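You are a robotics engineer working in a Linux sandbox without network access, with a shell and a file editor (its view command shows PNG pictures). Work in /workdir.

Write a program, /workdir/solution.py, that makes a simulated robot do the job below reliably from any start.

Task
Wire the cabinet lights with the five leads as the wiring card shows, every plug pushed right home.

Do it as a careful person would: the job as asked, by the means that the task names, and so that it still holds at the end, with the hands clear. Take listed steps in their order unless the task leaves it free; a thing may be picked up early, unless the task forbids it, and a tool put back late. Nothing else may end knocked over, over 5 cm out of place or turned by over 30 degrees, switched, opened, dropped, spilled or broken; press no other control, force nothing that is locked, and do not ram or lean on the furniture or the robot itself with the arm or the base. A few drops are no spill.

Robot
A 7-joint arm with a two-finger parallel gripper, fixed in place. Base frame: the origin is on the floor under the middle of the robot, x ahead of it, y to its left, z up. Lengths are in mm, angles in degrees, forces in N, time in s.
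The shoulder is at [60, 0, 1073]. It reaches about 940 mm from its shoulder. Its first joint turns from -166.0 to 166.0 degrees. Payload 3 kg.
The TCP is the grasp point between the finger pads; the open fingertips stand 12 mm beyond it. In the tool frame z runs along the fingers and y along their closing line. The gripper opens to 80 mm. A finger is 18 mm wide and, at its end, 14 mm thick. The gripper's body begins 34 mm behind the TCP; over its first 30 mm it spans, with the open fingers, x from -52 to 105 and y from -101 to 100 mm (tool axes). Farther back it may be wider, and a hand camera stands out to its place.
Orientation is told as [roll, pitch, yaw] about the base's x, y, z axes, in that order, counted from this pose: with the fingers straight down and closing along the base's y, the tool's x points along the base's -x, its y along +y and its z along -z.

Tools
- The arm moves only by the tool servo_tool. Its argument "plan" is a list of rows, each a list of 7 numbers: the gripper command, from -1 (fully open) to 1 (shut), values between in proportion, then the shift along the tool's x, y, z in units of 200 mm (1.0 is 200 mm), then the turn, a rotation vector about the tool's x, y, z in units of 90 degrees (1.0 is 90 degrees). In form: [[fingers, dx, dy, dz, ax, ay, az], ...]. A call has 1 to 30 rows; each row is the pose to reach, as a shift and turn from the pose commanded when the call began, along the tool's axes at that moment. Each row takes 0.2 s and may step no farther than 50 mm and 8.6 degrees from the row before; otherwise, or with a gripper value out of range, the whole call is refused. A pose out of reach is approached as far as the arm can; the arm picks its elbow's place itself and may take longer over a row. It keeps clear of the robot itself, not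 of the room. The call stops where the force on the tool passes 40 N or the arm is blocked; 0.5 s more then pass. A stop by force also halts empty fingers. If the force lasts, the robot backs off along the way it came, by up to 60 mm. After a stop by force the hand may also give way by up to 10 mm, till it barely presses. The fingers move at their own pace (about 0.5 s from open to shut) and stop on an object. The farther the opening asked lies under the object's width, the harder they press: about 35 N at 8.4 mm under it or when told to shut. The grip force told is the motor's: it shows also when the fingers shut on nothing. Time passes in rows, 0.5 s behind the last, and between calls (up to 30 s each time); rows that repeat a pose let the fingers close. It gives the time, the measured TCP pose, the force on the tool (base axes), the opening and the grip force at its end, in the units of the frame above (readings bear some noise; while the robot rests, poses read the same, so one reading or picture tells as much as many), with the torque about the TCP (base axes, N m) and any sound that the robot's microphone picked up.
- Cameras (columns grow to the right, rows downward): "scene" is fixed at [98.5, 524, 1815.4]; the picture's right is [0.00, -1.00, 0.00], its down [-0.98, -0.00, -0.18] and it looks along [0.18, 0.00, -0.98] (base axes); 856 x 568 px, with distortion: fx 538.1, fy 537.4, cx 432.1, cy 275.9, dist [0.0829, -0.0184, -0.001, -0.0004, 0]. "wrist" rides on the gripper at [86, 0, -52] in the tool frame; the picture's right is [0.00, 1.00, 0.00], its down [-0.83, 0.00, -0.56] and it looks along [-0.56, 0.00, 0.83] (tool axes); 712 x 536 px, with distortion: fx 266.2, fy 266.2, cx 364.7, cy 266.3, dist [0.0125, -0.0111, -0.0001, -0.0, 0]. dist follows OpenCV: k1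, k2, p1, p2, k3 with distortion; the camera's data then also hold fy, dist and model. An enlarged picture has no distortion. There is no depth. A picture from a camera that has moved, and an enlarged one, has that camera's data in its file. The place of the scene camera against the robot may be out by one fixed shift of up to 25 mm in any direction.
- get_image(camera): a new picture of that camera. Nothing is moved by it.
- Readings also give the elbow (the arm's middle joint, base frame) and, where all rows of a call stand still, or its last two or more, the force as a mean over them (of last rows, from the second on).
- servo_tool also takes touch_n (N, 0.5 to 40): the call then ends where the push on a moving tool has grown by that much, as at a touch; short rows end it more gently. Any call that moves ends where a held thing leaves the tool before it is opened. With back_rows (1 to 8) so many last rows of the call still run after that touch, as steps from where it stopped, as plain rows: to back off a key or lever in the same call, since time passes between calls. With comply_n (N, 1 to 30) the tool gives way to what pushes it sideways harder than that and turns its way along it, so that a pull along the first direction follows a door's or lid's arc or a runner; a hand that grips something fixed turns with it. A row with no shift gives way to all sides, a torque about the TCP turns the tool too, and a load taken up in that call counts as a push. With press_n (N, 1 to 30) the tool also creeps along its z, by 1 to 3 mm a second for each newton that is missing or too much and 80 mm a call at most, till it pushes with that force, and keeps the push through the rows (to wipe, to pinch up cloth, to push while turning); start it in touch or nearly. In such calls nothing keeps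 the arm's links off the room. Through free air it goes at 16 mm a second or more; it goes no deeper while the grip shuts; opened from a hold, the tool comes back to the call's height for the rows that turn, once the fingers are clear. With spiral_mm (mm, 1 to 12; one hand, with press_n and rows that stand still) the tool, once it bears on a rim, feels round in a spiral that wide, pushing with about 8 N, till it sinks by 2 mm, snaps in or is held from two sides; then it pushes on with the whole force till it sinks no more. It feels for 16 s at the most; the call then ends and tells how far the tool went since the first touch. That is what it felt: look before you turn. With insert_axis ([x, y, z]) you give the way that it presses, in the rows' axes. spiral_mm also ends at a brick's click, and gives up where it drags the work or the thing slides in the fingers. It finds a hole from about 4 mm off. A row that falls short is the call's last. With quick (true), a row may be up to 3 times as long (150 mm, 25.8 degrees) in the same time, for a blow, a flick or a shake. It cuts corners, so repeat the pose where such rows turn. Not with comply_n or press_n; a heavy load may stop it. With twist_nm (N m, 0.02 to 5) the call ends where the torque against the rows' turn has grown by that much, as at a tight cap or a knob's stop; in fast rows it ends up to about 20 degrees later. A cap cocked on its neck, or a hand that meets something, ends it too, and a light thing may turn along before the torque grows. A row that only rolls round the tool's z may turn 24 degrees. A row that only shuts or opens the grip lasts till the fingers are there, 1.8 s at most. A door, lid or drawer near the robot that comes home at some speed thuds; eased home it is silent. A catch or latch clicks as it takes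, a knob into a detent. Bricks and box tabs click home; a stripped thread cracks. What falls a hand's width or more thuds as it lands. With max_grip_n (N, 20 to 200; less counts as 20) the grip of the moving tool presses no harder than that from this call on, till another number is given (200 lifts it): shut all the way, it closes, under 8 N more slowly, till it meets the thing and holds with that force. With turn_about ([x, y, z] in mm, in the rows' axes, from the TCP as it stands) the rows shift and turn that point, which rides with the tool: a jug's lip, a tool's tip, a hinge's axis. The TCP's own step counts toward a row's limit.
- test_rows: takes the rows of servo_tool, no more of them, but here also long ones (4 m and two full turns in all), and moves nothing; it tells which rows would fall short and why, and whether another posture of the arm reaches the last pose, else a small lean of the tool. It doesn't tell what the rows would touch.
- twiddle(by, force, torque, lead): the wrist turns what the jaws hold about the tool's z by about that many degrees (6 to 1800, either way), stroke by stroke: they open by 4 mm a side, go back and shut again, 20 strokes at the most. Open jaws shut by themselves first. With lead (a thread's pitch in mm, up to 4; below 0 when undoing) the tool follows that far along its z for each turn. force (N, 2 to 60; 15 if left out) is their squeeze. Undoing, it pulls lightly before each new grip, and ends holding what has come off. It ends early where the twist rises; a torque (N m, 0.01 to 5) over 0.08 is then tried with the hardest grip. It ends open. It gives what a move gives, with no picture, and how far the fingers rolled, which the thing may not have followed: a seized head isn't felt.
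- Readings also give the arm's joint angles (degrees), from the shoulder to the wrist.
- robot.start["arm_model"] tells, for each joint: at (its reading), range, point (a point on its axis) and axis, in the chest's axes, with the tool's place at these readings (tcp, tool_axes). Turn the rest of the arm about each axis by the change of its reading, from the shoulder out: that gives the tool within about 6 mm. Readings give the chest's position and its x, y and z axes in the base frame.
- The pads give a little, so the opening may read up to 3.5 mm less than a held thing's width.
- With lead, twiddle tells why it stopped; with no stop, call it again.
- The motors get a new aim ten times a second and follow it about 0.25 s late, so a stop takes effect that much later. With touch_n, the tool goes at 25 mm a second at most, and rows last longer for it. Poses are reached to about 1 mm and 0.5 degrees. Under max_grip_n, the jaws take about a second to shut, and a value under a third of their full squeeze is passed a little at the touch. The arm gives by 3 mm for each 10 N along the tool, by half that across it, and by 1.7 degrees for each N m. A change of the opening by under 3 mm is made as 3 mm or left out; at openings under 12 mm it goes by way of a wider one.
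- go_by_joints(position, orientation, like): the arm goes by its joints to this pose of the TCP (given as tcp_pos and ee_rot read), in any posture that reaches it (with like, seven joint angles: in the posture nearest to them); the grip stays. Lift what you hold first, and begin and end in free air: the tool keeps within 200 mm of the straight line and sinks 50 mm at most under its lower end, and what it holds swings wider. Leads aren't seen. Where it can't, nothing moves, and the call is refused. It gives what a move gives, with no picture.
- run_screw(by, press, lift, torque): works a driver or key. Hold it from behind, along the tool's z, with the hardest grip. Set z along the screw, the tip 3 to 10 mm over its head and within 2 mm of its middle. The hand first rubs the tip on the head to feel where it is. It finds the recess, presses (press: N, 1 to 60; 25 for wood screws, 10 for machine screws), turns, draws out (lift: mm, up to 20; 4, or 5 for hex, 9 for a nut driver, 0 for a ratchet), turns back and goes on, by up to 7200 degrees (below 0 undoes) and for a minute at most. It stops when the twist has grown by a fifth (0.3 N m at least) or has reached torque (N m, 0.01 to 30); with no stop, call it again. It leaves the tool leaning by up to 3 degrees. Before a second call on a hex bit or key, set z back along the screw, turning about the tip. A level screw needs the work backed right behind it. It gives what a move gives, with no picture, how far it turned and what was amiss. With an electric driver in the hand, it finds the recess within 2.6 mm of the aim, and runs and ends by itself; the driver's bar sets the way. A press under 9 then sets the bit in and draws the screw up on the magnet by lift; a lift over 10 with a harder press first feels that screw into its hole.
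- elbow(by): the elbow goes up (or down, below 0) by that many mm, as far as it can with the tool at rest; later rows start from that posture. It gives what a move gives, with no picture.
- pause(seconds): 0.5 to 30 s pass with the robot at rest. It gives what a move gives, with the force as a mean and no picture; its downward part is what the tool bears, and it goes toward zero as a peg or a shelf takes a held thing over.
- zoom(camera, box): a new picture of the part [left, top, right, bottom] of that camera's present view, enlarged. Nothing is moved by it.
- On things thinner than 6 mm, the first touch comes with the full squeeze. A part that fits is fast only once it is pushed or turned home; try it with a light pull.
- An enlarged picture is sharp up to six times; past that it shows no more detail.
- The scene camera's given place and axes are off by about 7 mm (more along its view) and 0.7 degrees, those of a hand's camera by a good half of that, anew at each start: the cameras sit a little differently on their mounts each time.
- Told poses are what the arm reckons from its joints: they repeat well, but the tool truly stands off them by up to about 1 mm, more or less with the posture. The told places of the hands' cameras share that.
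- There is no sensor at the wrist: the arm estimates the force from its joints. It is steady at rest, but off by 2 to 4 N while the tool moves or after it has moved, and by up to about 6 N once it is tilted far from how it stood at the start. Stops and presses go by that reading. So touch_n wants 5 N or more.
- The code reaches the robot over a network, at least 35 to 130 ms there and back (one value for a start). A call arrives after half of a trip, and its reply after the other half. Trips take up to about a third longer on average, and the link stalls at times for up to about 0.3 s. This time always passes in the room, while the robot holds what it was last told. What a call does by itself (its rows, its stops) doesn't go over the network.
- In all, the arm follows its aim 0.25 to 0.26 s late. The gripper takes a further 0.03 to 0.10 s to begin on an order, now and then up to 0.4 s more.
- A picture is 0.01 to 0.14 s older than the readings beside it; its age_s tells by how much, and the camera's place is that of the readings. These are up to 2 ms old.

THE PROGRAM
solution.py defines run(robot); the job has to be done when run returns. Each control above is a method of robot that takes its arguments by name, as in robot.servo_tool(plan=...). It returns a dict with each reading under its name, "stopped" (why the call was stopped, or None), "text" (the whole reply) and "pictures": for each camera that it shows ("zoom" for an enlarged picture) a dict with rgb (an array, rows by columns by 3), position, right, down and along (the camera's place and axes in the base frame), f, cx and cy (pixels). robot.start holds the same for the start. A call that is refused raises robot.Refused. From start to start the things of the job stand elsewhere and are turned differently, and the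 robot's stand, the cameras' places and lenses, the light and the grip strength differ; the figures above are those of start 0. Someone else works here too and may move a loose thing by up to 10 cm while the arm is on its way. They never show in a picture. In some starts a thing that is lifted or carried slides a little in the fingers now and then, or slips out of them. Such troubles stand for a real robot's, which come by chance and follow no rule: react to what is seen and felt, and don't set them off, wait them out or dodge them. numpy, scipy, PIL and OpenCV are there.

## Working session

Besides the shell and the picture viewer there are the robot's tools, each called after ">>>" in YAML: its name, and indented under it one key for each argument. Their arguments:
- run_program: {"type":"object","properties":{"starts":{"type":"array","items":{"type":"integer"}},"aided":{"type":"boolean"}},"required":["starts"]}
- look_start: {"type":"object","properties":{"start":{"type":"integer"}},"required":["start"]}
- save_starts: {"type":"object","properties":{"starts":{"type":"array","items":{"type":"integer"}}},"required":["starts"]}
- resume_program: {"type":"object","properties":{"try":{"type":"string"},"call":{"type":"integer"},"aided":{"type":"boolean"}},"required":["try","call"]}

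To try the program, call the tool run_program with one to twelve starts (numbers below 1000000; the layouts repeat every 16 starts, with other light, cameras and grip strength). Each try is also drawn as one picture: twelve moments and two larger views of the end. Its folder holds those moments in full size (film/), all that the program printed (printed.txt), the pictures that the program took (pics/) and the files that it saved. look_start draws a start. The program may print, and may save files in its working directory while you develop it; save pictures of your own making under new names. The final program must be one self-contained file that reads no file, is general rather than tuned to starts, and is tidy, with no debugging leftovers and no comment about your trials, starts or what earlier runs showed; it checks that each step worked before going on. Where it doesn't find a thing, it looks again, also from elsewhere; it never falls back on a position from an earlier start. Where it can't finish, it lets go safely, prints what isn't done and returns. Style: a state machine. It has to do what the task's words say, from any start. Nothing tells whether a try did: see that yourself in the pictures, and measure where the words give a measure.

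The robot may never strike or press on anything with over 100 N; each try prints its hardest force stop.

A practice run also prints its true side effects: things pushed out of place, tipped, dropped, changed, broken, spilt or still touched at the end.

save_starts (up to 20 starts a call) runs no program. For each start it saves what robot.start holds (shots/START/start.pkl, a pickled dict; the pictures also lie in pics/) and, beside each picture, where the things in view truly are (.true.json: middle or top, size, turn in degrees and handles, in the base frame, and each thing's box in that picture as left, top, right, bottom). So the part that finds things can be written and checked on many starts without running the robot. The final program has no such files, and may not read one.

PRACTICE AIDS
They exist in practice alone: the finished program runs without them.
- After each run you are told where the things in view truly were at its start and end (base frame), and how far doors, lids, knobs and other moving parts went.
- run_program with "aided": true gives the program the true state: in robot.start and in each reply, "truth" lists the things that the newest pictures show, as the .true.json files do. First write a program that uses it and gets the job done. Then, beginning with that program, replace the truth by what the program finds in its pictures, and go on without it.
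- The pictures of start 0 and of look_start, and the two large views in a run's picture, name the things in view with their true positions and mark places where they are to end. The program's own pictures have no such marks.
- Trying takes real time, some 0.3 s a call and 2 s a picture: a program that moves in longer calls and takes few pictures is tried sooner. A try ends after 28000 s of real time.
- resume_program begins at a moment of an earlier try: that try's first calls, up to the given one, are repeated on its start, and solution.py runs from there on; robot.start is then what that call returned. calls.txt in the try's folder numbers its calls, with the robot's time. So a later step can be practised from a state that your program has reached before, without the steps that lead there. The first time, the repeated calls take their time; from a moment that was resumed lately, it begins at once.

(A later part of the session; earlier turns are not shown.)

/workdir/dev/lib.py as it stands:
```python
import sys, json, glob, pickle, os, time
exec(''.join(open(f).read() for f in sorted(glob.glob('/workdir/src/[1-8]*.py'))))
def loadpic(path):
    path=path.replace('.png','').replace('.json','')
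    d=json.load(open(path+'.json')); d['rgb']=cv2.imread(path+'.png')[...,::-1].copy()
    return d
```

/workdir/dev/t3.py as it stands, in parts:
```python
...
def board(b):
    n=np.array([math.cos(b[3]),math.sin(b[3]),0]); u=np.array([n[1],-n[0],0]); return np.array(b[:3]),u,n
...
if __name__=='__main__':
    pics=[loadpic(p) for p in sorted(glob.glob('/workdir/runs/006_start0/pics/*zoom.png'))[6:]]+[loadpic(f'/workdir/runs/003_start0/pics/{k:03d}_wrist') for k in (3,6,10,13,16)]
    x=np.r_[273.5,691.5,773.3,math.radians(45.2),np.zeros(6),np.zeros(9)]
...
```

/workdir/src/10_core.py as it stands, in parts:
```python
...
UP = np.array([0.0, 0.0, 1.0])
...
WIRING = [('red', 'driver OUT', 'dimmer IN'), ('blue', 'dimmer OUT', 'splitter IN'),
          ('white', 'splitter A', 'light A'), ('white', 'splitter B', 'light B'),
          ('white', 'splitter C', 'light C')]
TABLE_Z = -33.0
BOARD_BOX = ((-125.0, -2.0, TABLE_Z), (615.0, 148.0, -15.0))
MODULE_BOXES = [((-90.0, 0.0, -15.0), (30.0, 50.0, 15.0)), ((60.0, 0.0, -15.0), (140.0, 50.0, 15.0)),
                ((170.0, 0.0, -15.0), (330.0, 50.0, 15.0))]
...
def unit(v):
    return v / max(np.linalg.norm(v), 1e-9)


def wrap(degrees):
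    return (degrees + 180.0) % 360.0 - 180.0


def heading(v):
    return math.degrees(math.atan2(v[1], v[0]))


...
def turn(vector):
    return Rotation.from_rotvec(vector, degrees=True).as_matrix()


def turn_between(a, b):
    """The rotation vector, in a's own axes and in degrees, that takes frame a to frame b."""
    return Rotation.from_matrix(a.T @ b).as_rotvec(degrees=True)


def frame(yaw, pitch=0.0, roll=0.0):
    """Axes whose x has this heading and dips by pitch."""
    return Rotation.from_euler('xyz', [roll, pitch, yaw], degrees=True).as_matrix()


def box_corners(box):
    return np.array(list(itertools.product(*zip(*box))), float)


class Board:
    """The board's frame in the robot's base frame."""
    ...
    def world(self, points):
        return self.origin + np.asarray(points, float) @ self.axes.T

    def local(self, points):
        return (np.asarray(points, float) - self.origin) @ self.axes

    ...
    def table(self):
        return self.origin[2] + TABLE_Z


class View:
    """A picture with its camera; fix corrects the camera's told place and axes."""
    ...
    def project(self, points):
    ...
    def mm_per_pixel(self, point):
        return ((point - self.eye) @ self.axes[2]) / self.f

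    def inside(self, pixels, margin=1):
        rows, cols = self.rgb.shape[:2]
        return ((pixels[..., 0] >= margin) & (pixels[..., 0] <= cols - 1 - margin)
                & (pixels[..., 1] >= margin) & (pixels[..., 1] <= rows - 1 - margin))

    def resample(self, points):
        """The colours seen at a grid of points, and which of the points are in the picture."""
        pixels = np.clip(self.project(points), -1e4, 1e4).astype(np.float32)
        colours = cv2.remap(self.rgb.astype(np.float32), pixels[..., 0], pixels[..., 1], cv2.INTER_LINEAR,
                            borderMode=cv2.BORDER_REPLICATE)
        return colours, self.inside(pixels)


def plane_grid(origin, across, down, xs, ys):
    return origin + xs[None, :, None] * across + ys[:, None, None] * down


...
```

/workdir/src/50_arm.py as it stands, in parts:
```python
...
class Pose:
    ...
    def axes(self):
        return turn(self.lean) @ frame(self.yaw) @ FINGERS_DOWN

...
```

View /workdir/dev/a.png

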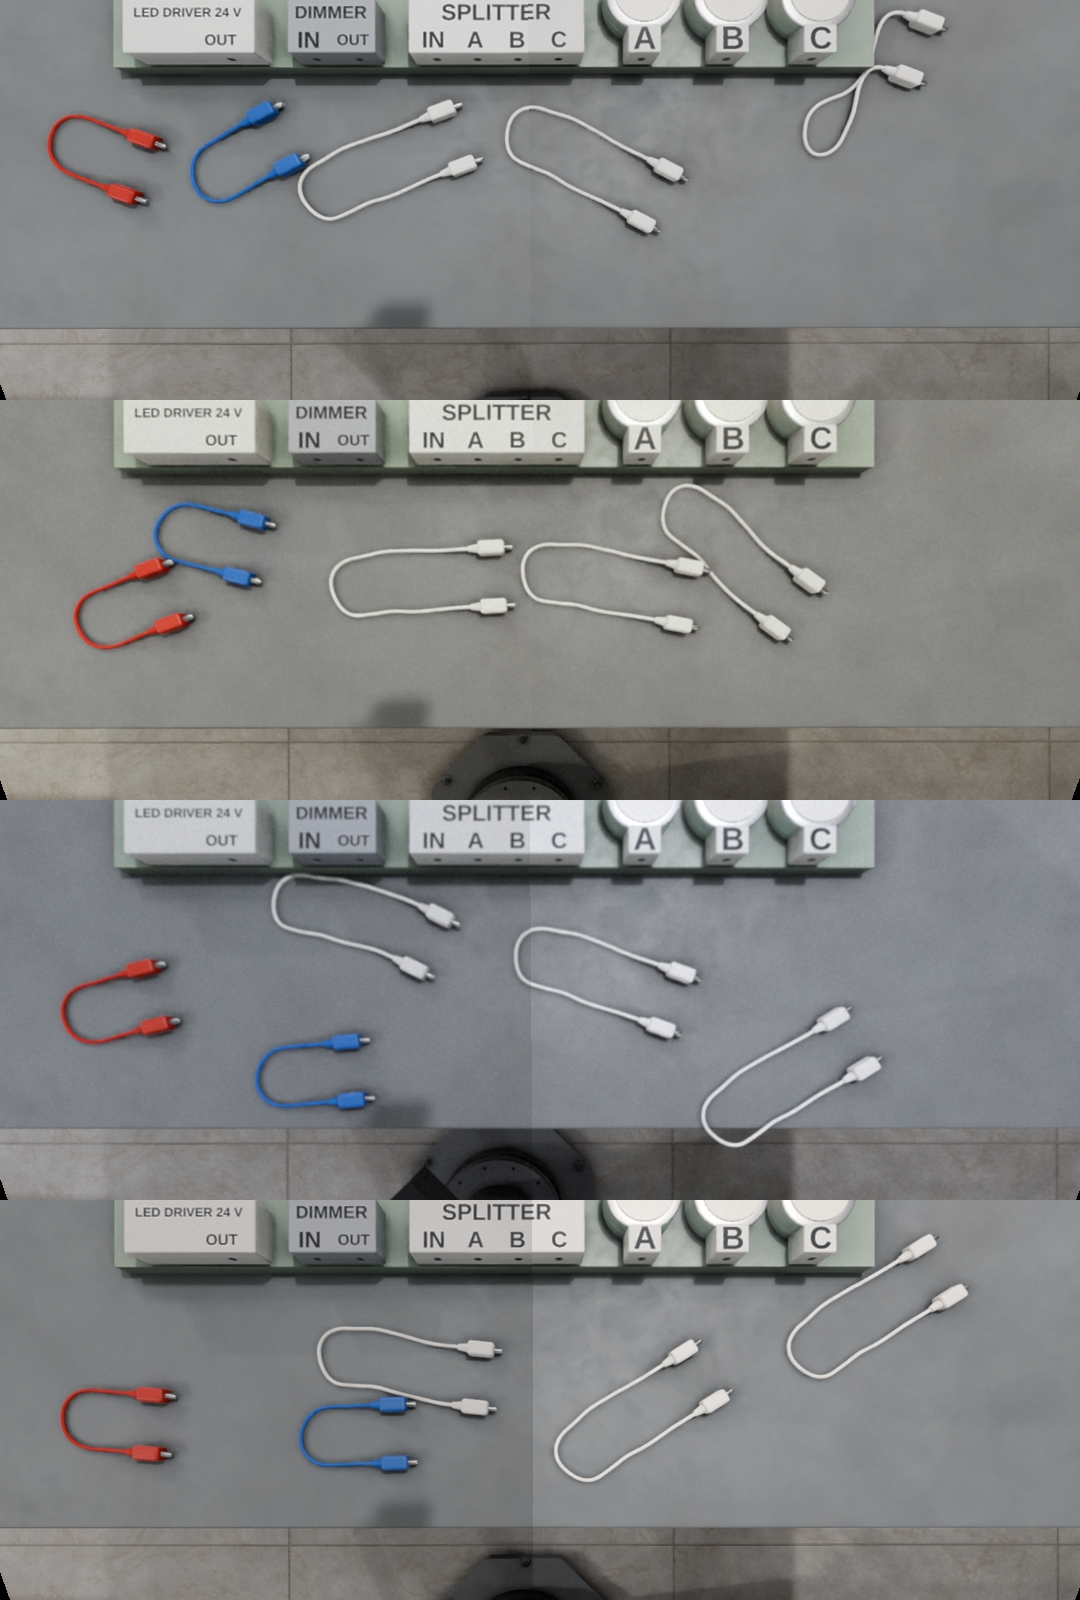

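```bash
cd /workdir; cat > src/30_plugs.py <<'E'

# -------------------------------------------------------------------------------------- plugs

# A plug's frame: the origin is the middle of its body, x points out along the pin.
BODY_HALF = np.array([13.0, 7.0, 7.0])
PIN_TIP = np.array([23.0, 0.0, 0.0])
TAIL = np.array([-23.0, 0.0, 0.0])
CABLE_RADIUS = 1.7


def _rings(*rings):
    angles = np.arange(16) * np.pi / 8
    return np.concatenate([np.c_[np.full(16, x), r * np.cos(angles), r * np.sin(angles)] for x, r in rings])


def _rounded_box(half, radius):
    octant = np.array([unit(np.array(v, float)) for v in itertools.product(range(5), repeat=3) if sum(v) == 4])
    return np.concatenate([(half - radius + radius * octant) * sign for sign in itertools.product((-1, 1), repeat=3)])


BODY = _rounded_box(BODY_HALF, 2.2)
SLEEVE = _rings((-13.0, 4.2), (-23.0, 2.7))
PIN = _rings((13.0, 2.75), (21.5, 2.75), (23.0, 1.6))
STUB = _rings((-23.0, CABLE_RADIUS), (-29.0, CABLE_RADIUS))


class Plug:
    def __init__(self, colour, middle, axes, score=0.0, socket=None):
        self.colour, self.middle, self.axes = colour, np.array(middle, float), axes
        self.score, self.socket = score, socket

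    def point(self, local):
        return self.middle + np.asarray(local, float) @ self.axes.T

    @property
    def yaw(self):
        return heading(self.axes[:, 0])

    @property
    def dip(self):
        return -math.degrees(math.asin(np.clip(self.axes[2, 0], -1, 1)))

    def moved(self, shift, spin):
        """Shifted, and turned about its middle; both are given in its own axes."""
        return Plug(self.colour, self.point(shift), self.axes @ turn(spin), self.score, self.socket)

    def same_as(self, other, within=5.0):
        return (self.colour == other.colour and np.linalg.norm(self.middle - other.middle) < within
                and self.axes[:, 0] @ other.axes[:, 0] > 0.9)


def strength(rgb, colour):
    """A measure that is high on a lead of this colour and drops at its edge."""
    red, green, blue = np.moveaxis(rgb.astype(np.float32), -1, 0)
    if colour == 'red':
        return (red - green) / (red + green + 25)
    if colour == 'blue':
        return (blue - red) / (blue + red + 25)
    return np.log((red + green + blue + 3 * np.minimum(np.minimum(red, green), blue)) / 6 + 12)


def paint(mask, pixels, value=1):
    """Fills the convex hull of the pixels."""
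    hull = cv2.convexHull(np.round(np.clip(pixels, -2e4, 2e4) * 16).astype(np.int32))
    cv2.fillConvexPoly(mask, hull, value, shift=4)
    return mask


def outline(view, plug, spacing=0.8):
    """Points of the plug, in its own frame, that make its outline in a view, with the outward normals."""
    scale = view.mm_per_pixel(plug.middle)
    hulls = []
    for part in (BODY, SLEEVE, PIN, STUB):
        pixels = view.project(plug.point(part))
        order = cv2.convexHull(pixels.astype(np.float32), returnPoints=False)[:, 0]
        sides = np.roll(pixels[order], -1, 0) - pixels[order]
        lengths = np.linalg.norm(sides, axis=1) + 1e-9
        hulls.append((part[order], pixels[order], np.c_[sides[:, 1], -sides[:, 0]] / lengths[:, None], lengths))
    points, normals = [], []
    for k, (corners, pixels, outward, lengths) in enumerate(hulls[:2]):
        ends = np.r_[0, np.cumsum(lengths)]
        at = np.arange(spacing / 2, ends[-1] * scale, spacing) / scale
        side = np.minimum(np.searchsorted(ends, at) - 1, len(lengths) - 1)
        share = ((at - ends[side]) / lengths[side])[:, None]
        following = (side + 1) % len(lengths)
        here = pixels[side] + share * (pixels[following] - pixels[side])
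        free = np.ones(len(at), bool)
        for j, (_, others, their_outward, _) in enumerate(hulls):
            if j != k and (j != 2 or plug.colour == 'white'):
                free &= np.max(((here[:, None] - others) * their_outward).sum(2), axis=1) * scale > 0.4
        points.append((corners[side] + share * (corners[following] - corners[side]))[free])
        normals.append(outward[side][free])
    return np.concatenate(points), np.concatenate(normals)


class Edges:
    """The slopes of one colour's strength in a view."""

    def __init__(self, view, colour, near):
        self.view = view
        self.scale = view.mm_per_pixel(near)
        image = strength(cv2.GaussianBlur(view.rgb.astype(np.float32), (0, 0), max(0.7, 0.12 / self.scale)), colour)
        self.image = image.astype(np.float32)
        self.full = 0.2 if colour == 'white' else 0.16

    def drop(self, pixels, normals, across=0.35):
        """How much the strength drops outward over these pixels; 1 is a clear edge."""
        half = normals * max(across / self.scale, 1.2)
        inner, outer = (cv2.remap(self.image, *np.moveaxis((pixels + side * half).astype(np.float32), -1, 0),
                                  cv2.INTER_LINEAR, borderMode=cv2.BORDER_REPLICATE) for side in (-1, 1))
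        return (inner - outer) / self.full * self.view.inside(pixels, 3)

    def find(self, pixels, normals, reach):
        """For each pixel the best edge along its normal: how many mm out, and how clear it is."""
        offsets = np.linspace(-reach, reach, 61)
        drops = self.drop(pixels[:, None] + normals[:, None] * (offsets / self.scale)[:, None], normals[:, None])
        clear = np.maximum(drops, 0)
        best = np.argmax(clear / (1 + 0.35 * clear) * np.exp(-0.7 * (offsets / reach) ** 2), axis=1)
        return offsets[best], np.clip(drops[np.arange(len(best)), best], 0, 1)


def fit_plug(edges, plug, spread, reaches, shown=None):
    """Moves a plug until its outline lies on the edges in the views.

    spread tells how far it may be off: mm along its axes and degrees about them. shown picks the
    outline's points that nothing hides. The score is the share of the outline that lies on an edge.
    """
    x = np.zeros(6)
    spread = np.array(spread, float)
    for reach in reaches:
        now = plug.moved(x[:3], x[3:])
        slopes, misses, weights = [], [], []
        for edge in edges:
            points, normals = outline(edge.view, now)
            keep = edge.view.inside(edge.view.project(now.point(points)), 3)
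            if shown is not None:
                keep &= shown(now.point(points))
            if keep.sum() < 8:
                continue
            points, normals = points[keep], normals[keep]
            pixels = edge.view.project(now.point(points))
            miss, clear = edge.find(pixels, normals, reach)
            nudged = [plug.moved(*np.split(x + 0.05 * change, 2)).point(points) for change in np.eye(6)]
            slopes.append(((edge.view.project(np.array(nudged)) - pixels) * normals).sum(2).T * edge.scale / 0.05)
            misses.append(miss)
            weights.append(clear)
        if not slopes:
            return Plug(plug.colour, plug.middle, plug.axes, 0.0)
        slopes, misses, weights = np.concatenate(slopes), np.concatenate(misses), np.concatenate(weights)
        change = np.zeros(6)
        for _ in range(6):
            left = misses - slopes @ change
            trust = weights / (1 + (left / (0.22 * reach)) ** 2) ** 2 / 0.3 ** 2
            change = np.linalg.solve((slopes.T * trust) @ slopes + np.diag(spread ** -2),
                                     (slopes.T * trust) @ misses - x / spread ** 2)
        x += change
    fitted = plug.moved(x[:3], x[3:])
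    fitted.score = float(np.mean(weights * (abs(misses - slopes @ change) < 0.35)))
    return fitted


class Map:
    """Views from one place, levelled into one picture of the table, with each colour's leads as 0 to 1."""

    def __init__(self, views, board, low, high, step):
        self.board, self.step = board, step
        self.height = board.table + 2.0
        xs, ys = np.arange(low[0], high[0], step), np.arange(high[1], low[1], -step)
        grid = plane_grid(board.world([0, 0, TABLE_Z + 2.0]), board.axes[:, 0], board.axes[:, 1], xs, ys)
        eye = board.local(views[0].eye)
        rgb = np.zeros(grid.shape, np.float32)
        self.view = View(dict(rgb=rgb, position=views[0].eye, right=board.axes[:, 0], down=-board.axes[:, 1], along=-UP,
                              f=(views[0].eye[2] - self.height) / step,
                              cx=(eye[0] - low[0]) / step, cy=(high[1] - eye[1]) / step))
        covered = np.zeros(grid.shape[:2], np.uint8)
        for box in [BOARD_BOX] + MODULE_BOXES:
            paint(covered, self.view.project(board.world(box_corners(box))))
        covered = ndimage.binary_dilation(covered, iterations=max(1, round(1.5 / step)))
        self.leads = {colour: np.zeros(covered.shape, np.float32) for colour in ('red', 'blue', 'white')}
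        depth = np.zeros(covered.shape)
        for view in views:
            colours, seen = view.resample(grid)
            seen &= ~self._behind_fingers(view, grid)
            inward = ndimage.distance_transform_edt(np.pad(seen, 1))[1:-1, 1:-1]
            use, depth = inward > depth, np.maximum(inward, depth)
            if not (seen & ~covered).any():
                continue
            colours = cv2.GaussianBlur(colours, (0, 0), 0.6)
            rgb[use] = colours[use]
            above = {colour: self._above_table(strength(colours, colour), seen & ~covered) for colour in self.leads}
            for colour in ('red', 'blue'):
                self.leads[colour][use] = np.clip((above[colour] - 0.04) / 0.18, 0, 1)[use]
            self.leads['white'][use] = np.clip((above['white'] - 0.03) / 0.22, 0, 1)[use]
        self.leads['white'] *= 1 - np.maximum(self.leads['red'], self.leads['blue'])
        self.hidden = covered | (depth == 0)
        for lead in self.leads.values():
            lead[self.hidden] = 0

    @staticmethod
    def _behind_fingers(view, grid):
        c = (grid - view.eye) @ view.axes.T
        return c[..., 1] > 0.30 * c[..., 2]

    def _above_table(self, image, table):
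        skip = max(1, round(2.5 / self.step))
        nearest = ndimage.distance_transform_edt(~table[::skip, ::skip], return_distances=False, return_indices=True)
        coarse = image[::skip, ::skip]
        known = table[::skip, ::skip]
        filled = np.where(known, coarse, np.median(coarse[known]) if known.any() else 0)
        rough = ndimage.median_filter(filled, 21, mode='reflect')
        ground = ndimage.median_filter(np.where(known, coarse, rough[tuple(nearest)]), 21, mode='reflect')
        return image - cv2.resize(ground.astype(np.float32), image.shape[::-1], interpolation=cv2.INTER_LINEAR)

    def place(self, pixels, height=None):
        rays = self.view.rays(pixels)
        return self.view.eye + rays * (((height or self.height) - self.view.eye[2]) / rays[..., 2:])

    def shape_of(self, plug, parts=(BODY, SLEEVE, PIN)):
        mask = np.zeros(self.hidden.shape, np.uint8)
        for part in parts:
            paint(mask, self.view.project(plug.point(part)))
        return mask > 0

    def _template(self, plug, centre, half):
        """What the map should show of a plug about the pixel centre, and how much each pixel counts."""
        def drawn(*parts):
            mask = np.zeros((6 * half + 3,) * 2, np.uint8)
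            for part in parts:
                paint(mask, (self.view.project(plug.point(part)) - centre + half) * 3 + 1, 255)
            return cv2.resize(mask, (2 * half + 1,) * 2, interpolation=cv2.INTER_AREA).astype(np.float32) / 255

        solid, pin = drawn(BODY, SLEEVE, STUB), drawn(PIN)
        body = drawn(BODY)
        near = ndimage.distance_transform_edt(np.maximum(drawn(BODY, SLEEVE), pin) < 0.5) * self.step < 4.0
        weight = (near | (solid > 0.5)) * (1.6 - 0.9 * body) * np.where(solid > 0.1, 1.0, 0.6)
        if plug.colour == 'white':
            solid = np.maximum(solid, 0.35 * pin)
        return solid, (weight / weight.sum()).astype(np.float32)

    def _match(self, colour, seed, yaws):
        """For each heading, the plug near the pixel seed that fits the map best."""
        half, slack = round(44 / self.step), round(10 / self.step)
        size = 2 * (half + slack) + 1
        image = cv2.getRectSubPix(self.leads[colour], (size, size), seed)
        shown = cv2.getRectSubPix((~self.hidden).astype(np.float32), (size, size), seed)
        height = self.board.table + BODY_HALF[2]
        centre = np.array(seed)
        plugs = []
        for yaw in yaws:
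            wanted, weight = self._template(Plug(colour, self.place(centre, height), frame(yaw)), centre, half)

            def total(values, kernel):
                return cv2.matchTemplate(values, kernel, cv2.TM_CCORR)

            misfit = (total(image * image, weight) - 2 * total(image, weight * wanted)
                      + total(shown, weight * wanted ** 2) + 0.25 * total(1 - shown, weight))
            row, col = np.unravel_index(misfit.argmin(), misfit.shape)
            plugs.append(Plug(colour, self.place(centre + [col - slack, row - slack], height), frame(yaw),
                              1 - float(misfit[row, col]) / 0.3))
        return plugs

    def plugs(self, colour, known=(), most=8):
        """The plugs lying about, each as its two best readings: one for either way round."""
        mask = self.leads[colour] > 0.5
        for plug in known:
            mask &= ~ndimage.binary_dilation(self.shape_of(plug), iterations=round(2 / self.step))
        mask = ndimage.binary_closing(mask, iterations=max(1, round(1 / self.step)))
        found = []
        for _ in range(most + 6):
            depth = ndimage.distance_transform_edt(mask) * self.step
            if depth.max() < 4.5 or len(found) == most:
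                break
            row, col = np.unravel_index(cv2.GaussianBlur(depth, (0, 0), 1.5 / self.step).argmax(), depth.shape)
            seed = (float(col), float(row))
            best = max(self._match(colour, seed, range(0, 360, 15)), key=lambda plug: plug.score)
            seed = tuple(self.view.project(best.middle))
            pair = sorted((max(self._match(colour, seed, best.yaw + flip + np.arange(-12, 13, 4)), key=lambda plug: plug.score)
                           for flip in (0, 180)), key=lambda plug: -plug.score)
            shape = self.shape_of(pair[0], (BODY,))
            if pair[0].score > 0.35 and (mask & shape).sum() > 0.5 * shape.sum():
                found.append(pair)
                mask &= ~ndimage.binary_dilation(self.shape_of(pair[0]), iterations=max(1, round(1 / self.step)))
            mask[np.hypot(*np.ogrid[-row:mask.shape[0] - row, -col:mask.shape[1] - col]) * self.step < 5] = False
        return found

E
cat > src/40_leads.py <<'E'

# -------------------------------------------------------------------------------------- leads

CABLE_LENGTH = {'red': 190.0, 'blue': 190.0, 'white': 330.0}


class Lead:
    """Two plugs and the cable from the first to the second, as it seems to lie on the table."""

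    def __init__(self, plugs, cable, cost):
        self.plugs, self.cable, self.cost = plugs, cable, cost
        self.colour = plugs[0].colour

    @property
    def loose(self):
        return [plug for plug in self.plugs if plug.socket is None]

    def other(self, plug):
        return self.plugs[plug is self.plugs[0]]

    def cable_from(self, plug):
        return self.cable if plug is self.plugs[0] else self.cable[::-1]


def trace(chart, gaps, start, ends):
    """Follows the cable from a plug's tail. For each of the ends that it can reach: the cost and the way."""
    stride, length = 3.0, CABLE_LENGTH[start.colour]

    def tail_of(plug):
        tail, beyond = chart.view.project(plug.point([TAIL, 1.2 * TAIL]))
        return tail, math.atan2(*(beyond - tail)[::-1])

    tails = [tail_of(plug) for plug in ends]
    tail, angle = tail_of(start)
    offsets = np.array(list(itertools.product((-3.0, 0.0, 3.0), repeat=2))) / chart.step
    points, angles, costs = tail + offsets, np.full(9, angle), 0.2 * (offsets ** 2).sum(1) * chart.step ** 2 / 9
    bends = np.radians([-45, -30, -20, -13, -8, -4, 0, 4, 8, 13, 20, 30, 45])
    bend_costs = 0.9 * np.log1p((bends / np.radians(20)) ** 2)
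    history, best = [], {}
    for count in range(1, int(1.25 * length / stride)):
        parents = np.repeat(np.arange(len(points)), len(bends))
        angles = angles[parents] + np.tile(bends, len(points))
        costs = costs[parents] + np.tile(bend_costs, len(points))
        points = points[parents] + np.c_[np.cos(angles), np.sin(angles)] * stride / chart.step
        costs = costs + ndimage.map_coordinates(gaps, points.T[::-1], order=1, cval=1.0)
        order = np.argsort(costs)
        cells = (np.round(points[order] * chart.step / 1.5).astype(np.int64) @ [1, 4096]) * 64 + np.round(angles[order] / 0.2).astype(int) % 32
        keep = order[np.sort(np.unique(cells, return_index=True)[1])[:700]]
        points, angles, costs = points[keep], angles[keep], costs[keep]
        history.append((points, parents[keep]))
        stretch = count * stride / length - 1
        for k, (tail, angle) in enumerate(tails):
            total = (costs + ((points - tail) ** 2).sum(1) * chart.step ** 2 / 8 + 3 * (1 + np.cos(angles - angle))
                     + (stretch / (0.04 if stretch > 0 else 0.07)) ** 2)
            if total.min() < best.get(k, (90.0,))[0]:
                best[k] = (float(total.min()), count, int(total.argmin()))
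    ways = {}
    for k, (cost, count, index) in best.items():
        way = []
        for points, parents in history[count - 1::-1]:
            way.append(points[index])
            index = parents[index]
        ways[k] = (cost, chart.place(np.array(way[::-1])))
    return ways


def pairings(items):
    """Every way to split the items into pairs, with one left over if their number is odd."""
    if len(items) < 2:
        yield []
        return
    if len(items) % 2:
        for item in items:
            yield from pairings([other for other in items if other != item])
        return
    for other in items[1:]:
        for rest in pairings([item for item in items[1:] if item != other]):
            yield [(items[0], other)] + rest


def find_leads(chart, seated, earlier):
    """The leads that the map shows, and the plugs that belong to none of them."""
    readings = {}
    for colour in chart.leads:
        mine = [plug for plug in seated if plug.colour == colour]
        missing = 2 * sum(wire[0] == colour for wire in WIRING) - len(mine)
        loose = sorted(chart.plugs(colour, seated, missing + 2) if missing else [], key=lambda pair: -pair[0].score)
        readings[colour] = [[plug] for plug in mine] + loose[:missing]
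    bodies = np.zeros(chart.hidden.shape, bool)
    for options in itertools.chain(*readings.values()):
        bodies |= chart.shape_of(options[0], (BODY,))
    leads, strays = [], []
    for colour, groups in readings.items():
        others = np.max([lead for name, lead in chart.leads.items() if name != colour], axis=0)
        gaps = 1.6 * (1 - np.clip(cv2.GaussianBlur(chart.leads[colour], (0, 0), 0.8 / chart.step) / 0.85, 0, 1))
        gaps = np.where(chart.hidden | bodies, 0.6, np.minimum(gaps, 1.6 - cv2.dilate(others, np.ones((3, 3)))))
        plugs = [(k, plug, 25 * (options[0].score - plug.score)) for k, options in enumerate(groups)
                 for plug in options if plug.score > options[0].score - 0.25]
        links = {}
        for k, plug, doubt in plugs:
            ends = [end for end in plugs if end[0] > k]
            for j, (cost, cable) in (trace(chart, gaps, plug, [end[1] for end in ends]) if ends else {}).items():
                other, their_doubt = ends[j][1:]
                cost += doubt + their_doubt
                for lead in earlier:
                    if any(a.same_as(plug) and b.same_as(other) for a, b in (lead.plugs, lead.plugs[::-1])):
                        cost -= 8.0
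                if (k, ends[j][0]) not in links or cost < links[k, ends[j][0]].cost:
                    links[k, ends[j][0]] = Lead((plug, other), cable, cost)
        best = min(pairings(list(range(len(groups)))),
                   key=lambda pairs: sum(links[pair].cost if pair in links else 90.0 for pair in pairs))
        best = [pair for pair in best if pair in links]
        leads += [links[pair] for pair in best]
        strays += [options[0] for k, options in enumerate(groups) if not any(k in pair for pair in best)]
    return leads, strays

E
cat >> dev/lib.py <<'E'
def draw(chart,leads,strays=(),base=None):
    im=np.clip(chart.view.rgb if base is None else base,0,255).astype(np.uint8)[...,::-1].copy()
    cols=[(0,255,0),(0,200,255),(255,0,255),(255,255,0),(0,0,255),(255,128,0)]
    for k,l in enumerate(leads):
        c=cols[k%6]
        if l.cable is not None: cv2.polylines(im,[np.round(chart.view.project(l.cable)).astype(np.int32)],False,c,1)
        for p in l.plugs:
            a,b=np.round(chart.view.project(p.point([[0,0,0],[30,0,0]]))).astype(int)
            cv2.arrowedLine(im,tuple(a),tuple(b),c,1,tipLength=0.25)
        if l.cable is not None: cv2.putText(im,'%d/%d'%(l.cost,3*len(l.cable)),tuple(np.round(chart.view.project(l.cable[len(l.cable)//2])).astype(int)),0,0.4,c,1)
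    for p in strays:
        a,b=np.round(chart.view.project(p.point([[0,0,0],[30,0,0]]))).astype(int)
        cv2.arrowedLine(im,tuple(a),tuple(b),(0,0,0),2,tipLength=0.25)
    return im
E
cat > dev/t6.py <<'E'
from lib import *
ims=[]
for d in sorted(glob.glob('/workdir/runs/008*')):
    s=pickle.load(open(d+'/survey.pkl','rb')); b=Board(s['origin'],s['yaw'])
    t=time.time(); ch=Map([View(p,s['fix']) for p in s['pics']],b,(-250,-310),(800,80),1.0); t1=time.time()
    leads,strays=find_leads(ch,[],[]); print(t1-t,time.time()-t1)
    T=s['truth']; T=T['things'] if isinstance(T,dict) else T
    T=[x for x in T if 'plug' in x['name']]
    for l in leads:
        o=[]
        for p in l.plugs:
            x=min(T,key=lambda x:np.linalg.norm(p.middle-x['centre'])); o.append(((p.middle-x['centre']).round(1)[:2].tolist(),round(wrap(p.yaw-x['yaw']-90)),round(p.score,2)))
        print(l.colour,round(l.cost,1),3*len(l.cable),o)
    ims.append(draw(ch,leads,strays))
ims[-1]=draw(ch,leads,strays,255*np.dstack([ch.leads['white']+ch.leads['red'],ch.leads['white'],ch.leads['white']+ch.leads['blue']]))
cv2.imwrite('a.png',np.vstack(ims))
E
cd dev; python3 t6.py
```

```text
3.5914926528930664 3.0153555870056152
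red 6.1 171 [([0.3, 0.7], 1, 0.8), ([0.8, 0.1], -3, 0.78)]
blue 4.7 180 [([1.0, -1.0], -1, 0.83), ([1.9, -0.7], 3, 0.82)]
white 4.9 318 [([2.7, -1.0], 2, 0.87), ([2.9, -0.5], 2, 0.84)]
white 5.2 315 [([1.3, -0.1], 2, 0.81), ([2.8, -0.6], 1, 0.76)]
white 21.1 324 [([2.8, -0.1], 2, 0.68), ([3.0, -0.4], 2, 0.56)]
3.6394457817077637 3.0057311058044434
red 6.0 171 [([0.1, 1.5], 3, 0.87), ([-0.3, 1.9], 3, 0.86)]
blue 5.0 174 [([-0.7, 1.8], 0, 0.77), ([-1.1, 2.4], -1, 0.76)]
white 5.3 321 [([-0.0, 2.1], 0, 0.88), ([0.3, 1.6], 0, 0.75)]
white 5.4 315 [([0.3, 1.2], 1, 0.87), ([0.5, 2.6], 1, 0.84)]
white 9.8 318 [([1.4, 2.4], 2, 0.83), ([0.8, 1.8], 2, 0.82)]
3.649442195892334 3.420443534851074
red 5.9 171 [([0.3, -0.7], 1, 0.85), ([-0.3, -0.3], 1, 0.83)]
blue 4.5 180 [([-0.1, -1.3], -1, 0.77), ([0.0, -0.9], 3, 0.74)]
white 4.5 318 [([1.6, -1.9], 1, 0.92), ([1.1, -1.0], 1, 0.9)]
white 4.3 321 [([0.3, -2.4], -2, 0.9), ([1.7, -1.4], -2, 0.9)]
white 19.1 315 [([0.7, -0.8], 0, 0.89), ([0.4, -0.7], 0, 0.88)]
3.719855546951294 3.0996413230895996
red 5.9 171 [([1.3, 1.5], 0, 0.8), ([1.4, 1.9], 0, 0.79)]
blue 4.2 180 [([0.7, 1.5], 2, 0.8), ([0.8, 0.9], -2, 0.8)]
white 4.8 318 [([1.7, 1.6], -2, 0.88), ([1.3, 1.9], 2, 0.88)]
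white 5.3 315 [([1.6, 1.8], 2, 0.85), ([2.1, 1.8], 2, 0.84)]
white 4.5 324 [([2.0, 1.1], -2, 0.84), ([2.3, 1.8], -2, 0.84)]
```

View /workdir/dev/a.png

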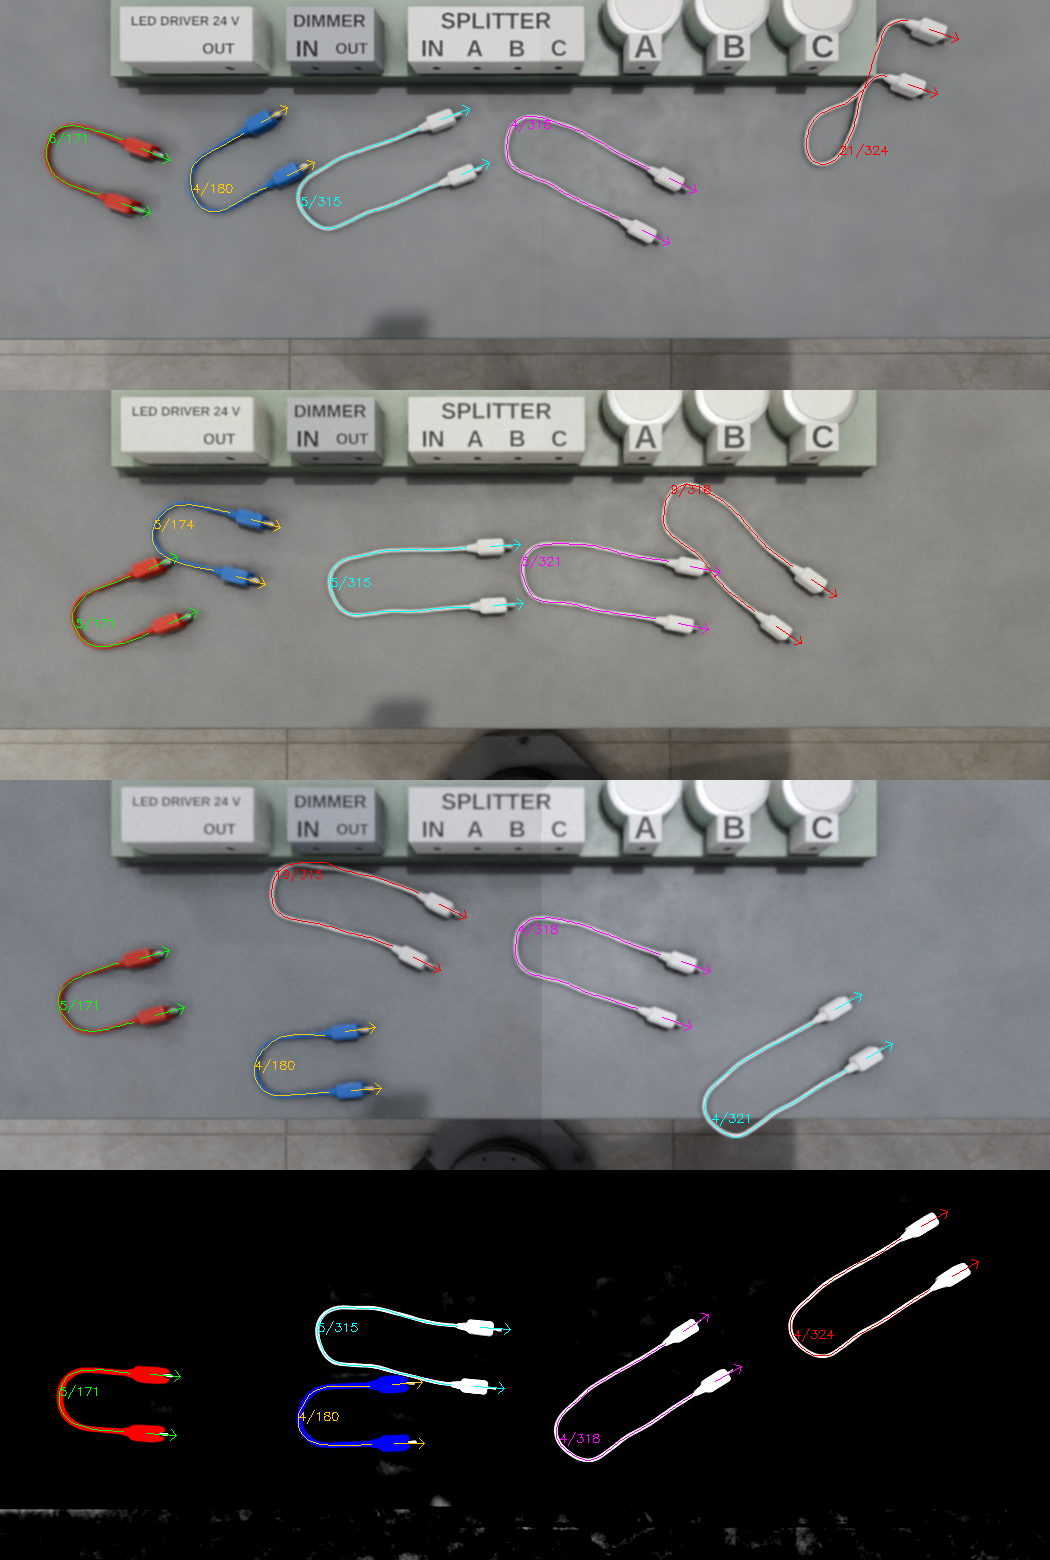

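```bash
cd /workdir; python3 - <<'E'
import re
p='src/30_plugs.py'; s=open(p).read()
a=s.index("    def _above_table"); b=s.index("    def place(")
s=s[:a]+'''    def _above_table(self, image, table):
        """The image less its local median over the open table."""
        skip = max(1, round(2.0 / self.step))
        coarse, known = image[::skip, ::skip], table[::skip, ::skip]
        middle = float(np.median(image[table]))
        coarse = np.clip((coarse - middle) * 128 + 128.5, 0, 255).astype(np.uint8)
        rough = cv2.medianBlur(np.where(known, coarse, 128).astype(np.uint8), 27)
        nearest = ndimage.distance_transform_edt(~known, return_distances=False, return_indices=True)
        ground = cv2.medianBlur(np.where(known, coarse, rough[tuple(nearest)]), 27).astype(np.float32)
        return image - middle - (cv2.resize(ground, image.shape[::-1], interpolation=cv2.INTER_LINEAR) - 128) / 128

'''+s[b:]
s=s.replace("""        self.leads['white'] *= 1 - np.maximum(self.leads['red'], self.leads['blue'])
        self.hidden = covered | (depth == 0)
        for lead in self.leads.values():
            lead[self.hidden] = 0
""","""            thin = cv2.morphologyEx(above['white'], cv2.MORPH_TOPHAT, disc(4.0 / step))
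            self.ridges[use] = np.clip((thin - 0.06) / 0.22, 0, 1)[use]
        self.hidden = covered | (depth == 0)
        for image in (self.leads['white'], self.ridges):
            image *= 1 - np.maximum(self.leads['red'], self.leads['blue'])
        for image in (*self.leads.values(), self.ridges):
            image[self.hidden] = 0
""")
s=s.replace("        depth = np.zeros(covered.shape)\n","        self.ridges = np.zeros(covered.shape, np.float32)\n        depth = np.zeros(covered.shape)\n")
s=s.replace("def outline(",'''def disc(radius):
    return cv2.getStructuringElement(cv2.MORPH_ELLIPSE, (2 * round(radius) + 1,) * 2)


def outline(''')
s=s.replace("np.clip((above[colour] - 0.04) / 0.18, 0, 1)","np.clip((above[colour] - 0.06) / 0.2, 0, 1)")
open(p,'w').write(s)
p='src/40_leads.py'; s=open(p).read()
s=s.replace("{'red': 190.0, 'blue': 190.0, 'white': 330.0}","{'red': 172.0, 'blue': 172.0, 'white': 318.0}")
s=s.replace("""        gaps = 1.6 * (1 - np.clip(cv2.GaussianBlur(chart.leads[colour], (0, 0), 0.8 / chart.step) / 0.85, 0, 1))
""","""        cables = np.maximum(chart.leads[colour], 0.8 * chart.ridges * (colour == 'white'))
        gaps = 1.6 * (1 - np.clip(cv2.GaussianBlur(cables, (0, 0), 0.8 / chart.step) / 0.85, 0, 1))
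""")
open(p,'w').write(s)
E
cat >> dev/lib.py <<'E'
def overlay(view,plug,pin=True):
    im=view.rgb[...,::-1].astype(np.uint8).copy()
    pts,_=outline(view,plug)
    for q in view.project(plug.point(pts)): cv2.circle(im,(int(round(q[0]*16)),int(round(q[1]*16))),20,(0,255,0),-1,shift=4)
    h=cv2.convexHull(np.round(view.project(plug.point(PIN))).astype(np.int32)); cv2.polylines(im,[h],True,(0,255,255),1)
    return im
def tile(ims,cols,scale=1.0):
    h=max(i.shape[0] for i in ims); w=max(i.shape[1] for i in ims); rows=(len(ims)+cols-1)//cols
    S=np.zeros((rows*h,cols*w,3),np.uint8)
    for k,i in enumerate(ims): S[k//cols*h:k//cols*h+i.shape[0],k%cols*w:k%cols*w+i.shape[1]]=i
    return cv2.resize(S,None,fx=scale,fy=scale,interpolation=cv2.INTER_AREA)
E
cat > dev/t7.py <<'E'
from lib import *
import lib
x=np.load('x0.npy'); fix=np.r_[x[4:7],np.degrees(x[7:10])]
V=[View(loadpic(p),fix) for p in sorted(glob.glob('/workdir/runs/006_start0/pics/*zoom.png'))[:6]]
p0=Plug('red',[103,691,747],frame(-34))
ims=[];P=[]
for v in V:
    p=fit_plug([Edges(v,'red',p0.middle)],p0,[3,3,3,10,10,10],[3,3,2,1.5,1,1,.7]); P.append(p)
    print((p.middle-p0.middle).round(2),turn_between(p0.axes,p.axes).round(1),round(p.score,2)); ims.append(overlay(v,p))
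cv2.imwrite('a.png',tile(ims,3,.85))
# dims
E=[Edges(v,'red',p0.middle) for v in V]
def sc(d):
    lib.BODY=lib._rounded_box(np.array([d[0],7,7]),d[1]); lib.SLEEVE=lib._rings((-d[0],d[2]),(-d[3],d[4]))
    r=[]
    for e,p in zip(E,P):
        p=fit_plug([e],p,[3,3,3,10,10,10],[.7,.7]); pts,n=outline(e.view,p); m,c=e.find(e.view.project(p.point(pts)),n,.7); r.append(np.minimum(abs(m[c>.8]),.4))
    return np.concatenate(r).mean()
d=np.array([13,2.2,4.2,23,2.7])
for it in range(2):
  for k in range(5):
    o=np.array([-.6,-.3,-.15,0,.15,.3,.6]); s=[sc(d+np.eye(5)[k]*t) for t in o]; d[k]+=o[np.argmin(s)]; print(d,min(s))
E
cd dev; python3 t7.py
```

```text
[ 0.14 -0.21  0.78] [2.2 2.1 0.5] 0.89
[ 1.77  0.4  -1.01] [11.3  0.4  0.4] 1.0
[ 2.33  0.87 -0.7 ] [-8.9 -0.1  0.1] 1.0
[ 3.81 -1.27 -1.94] [-0.3  4.9  1.1] 0.99
[ 0.85  0.24 -0.44] [8.2 1.  0.7] 0.87
[-0.5   1.01 -3.49] [-0.4  2.7  0.7] 0.94
[12.7  2.2  4.2 23.   2.7] 0.056557291666666655
[12.7  2.8  4.2 23.   2.7] 0.04641599999999997
[12.7  2.8  4.5 23.   2.7] 0.038556092324208244
[12.7  2.8  4.5 22.7  2.7] 0.03667740203972086
[12.7  2.8  4.5 22.7  2.7] 0.03667740203972086
[12.85  2.8   4.5  22.7   2.7 ] 0.03659711075441411
[12.85  2.95  4.5  22.7   2.7 ] 0.03477419354838708
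[12.85  2.95  4.5  22.7   2.7 ] 0.03477419354838708
[12.85  2.95  4.5  23.    2.7 ] 0.033895131086142304
[12.85  2.95  4.5  23.    2.7 ] 0.033895131086142304
```

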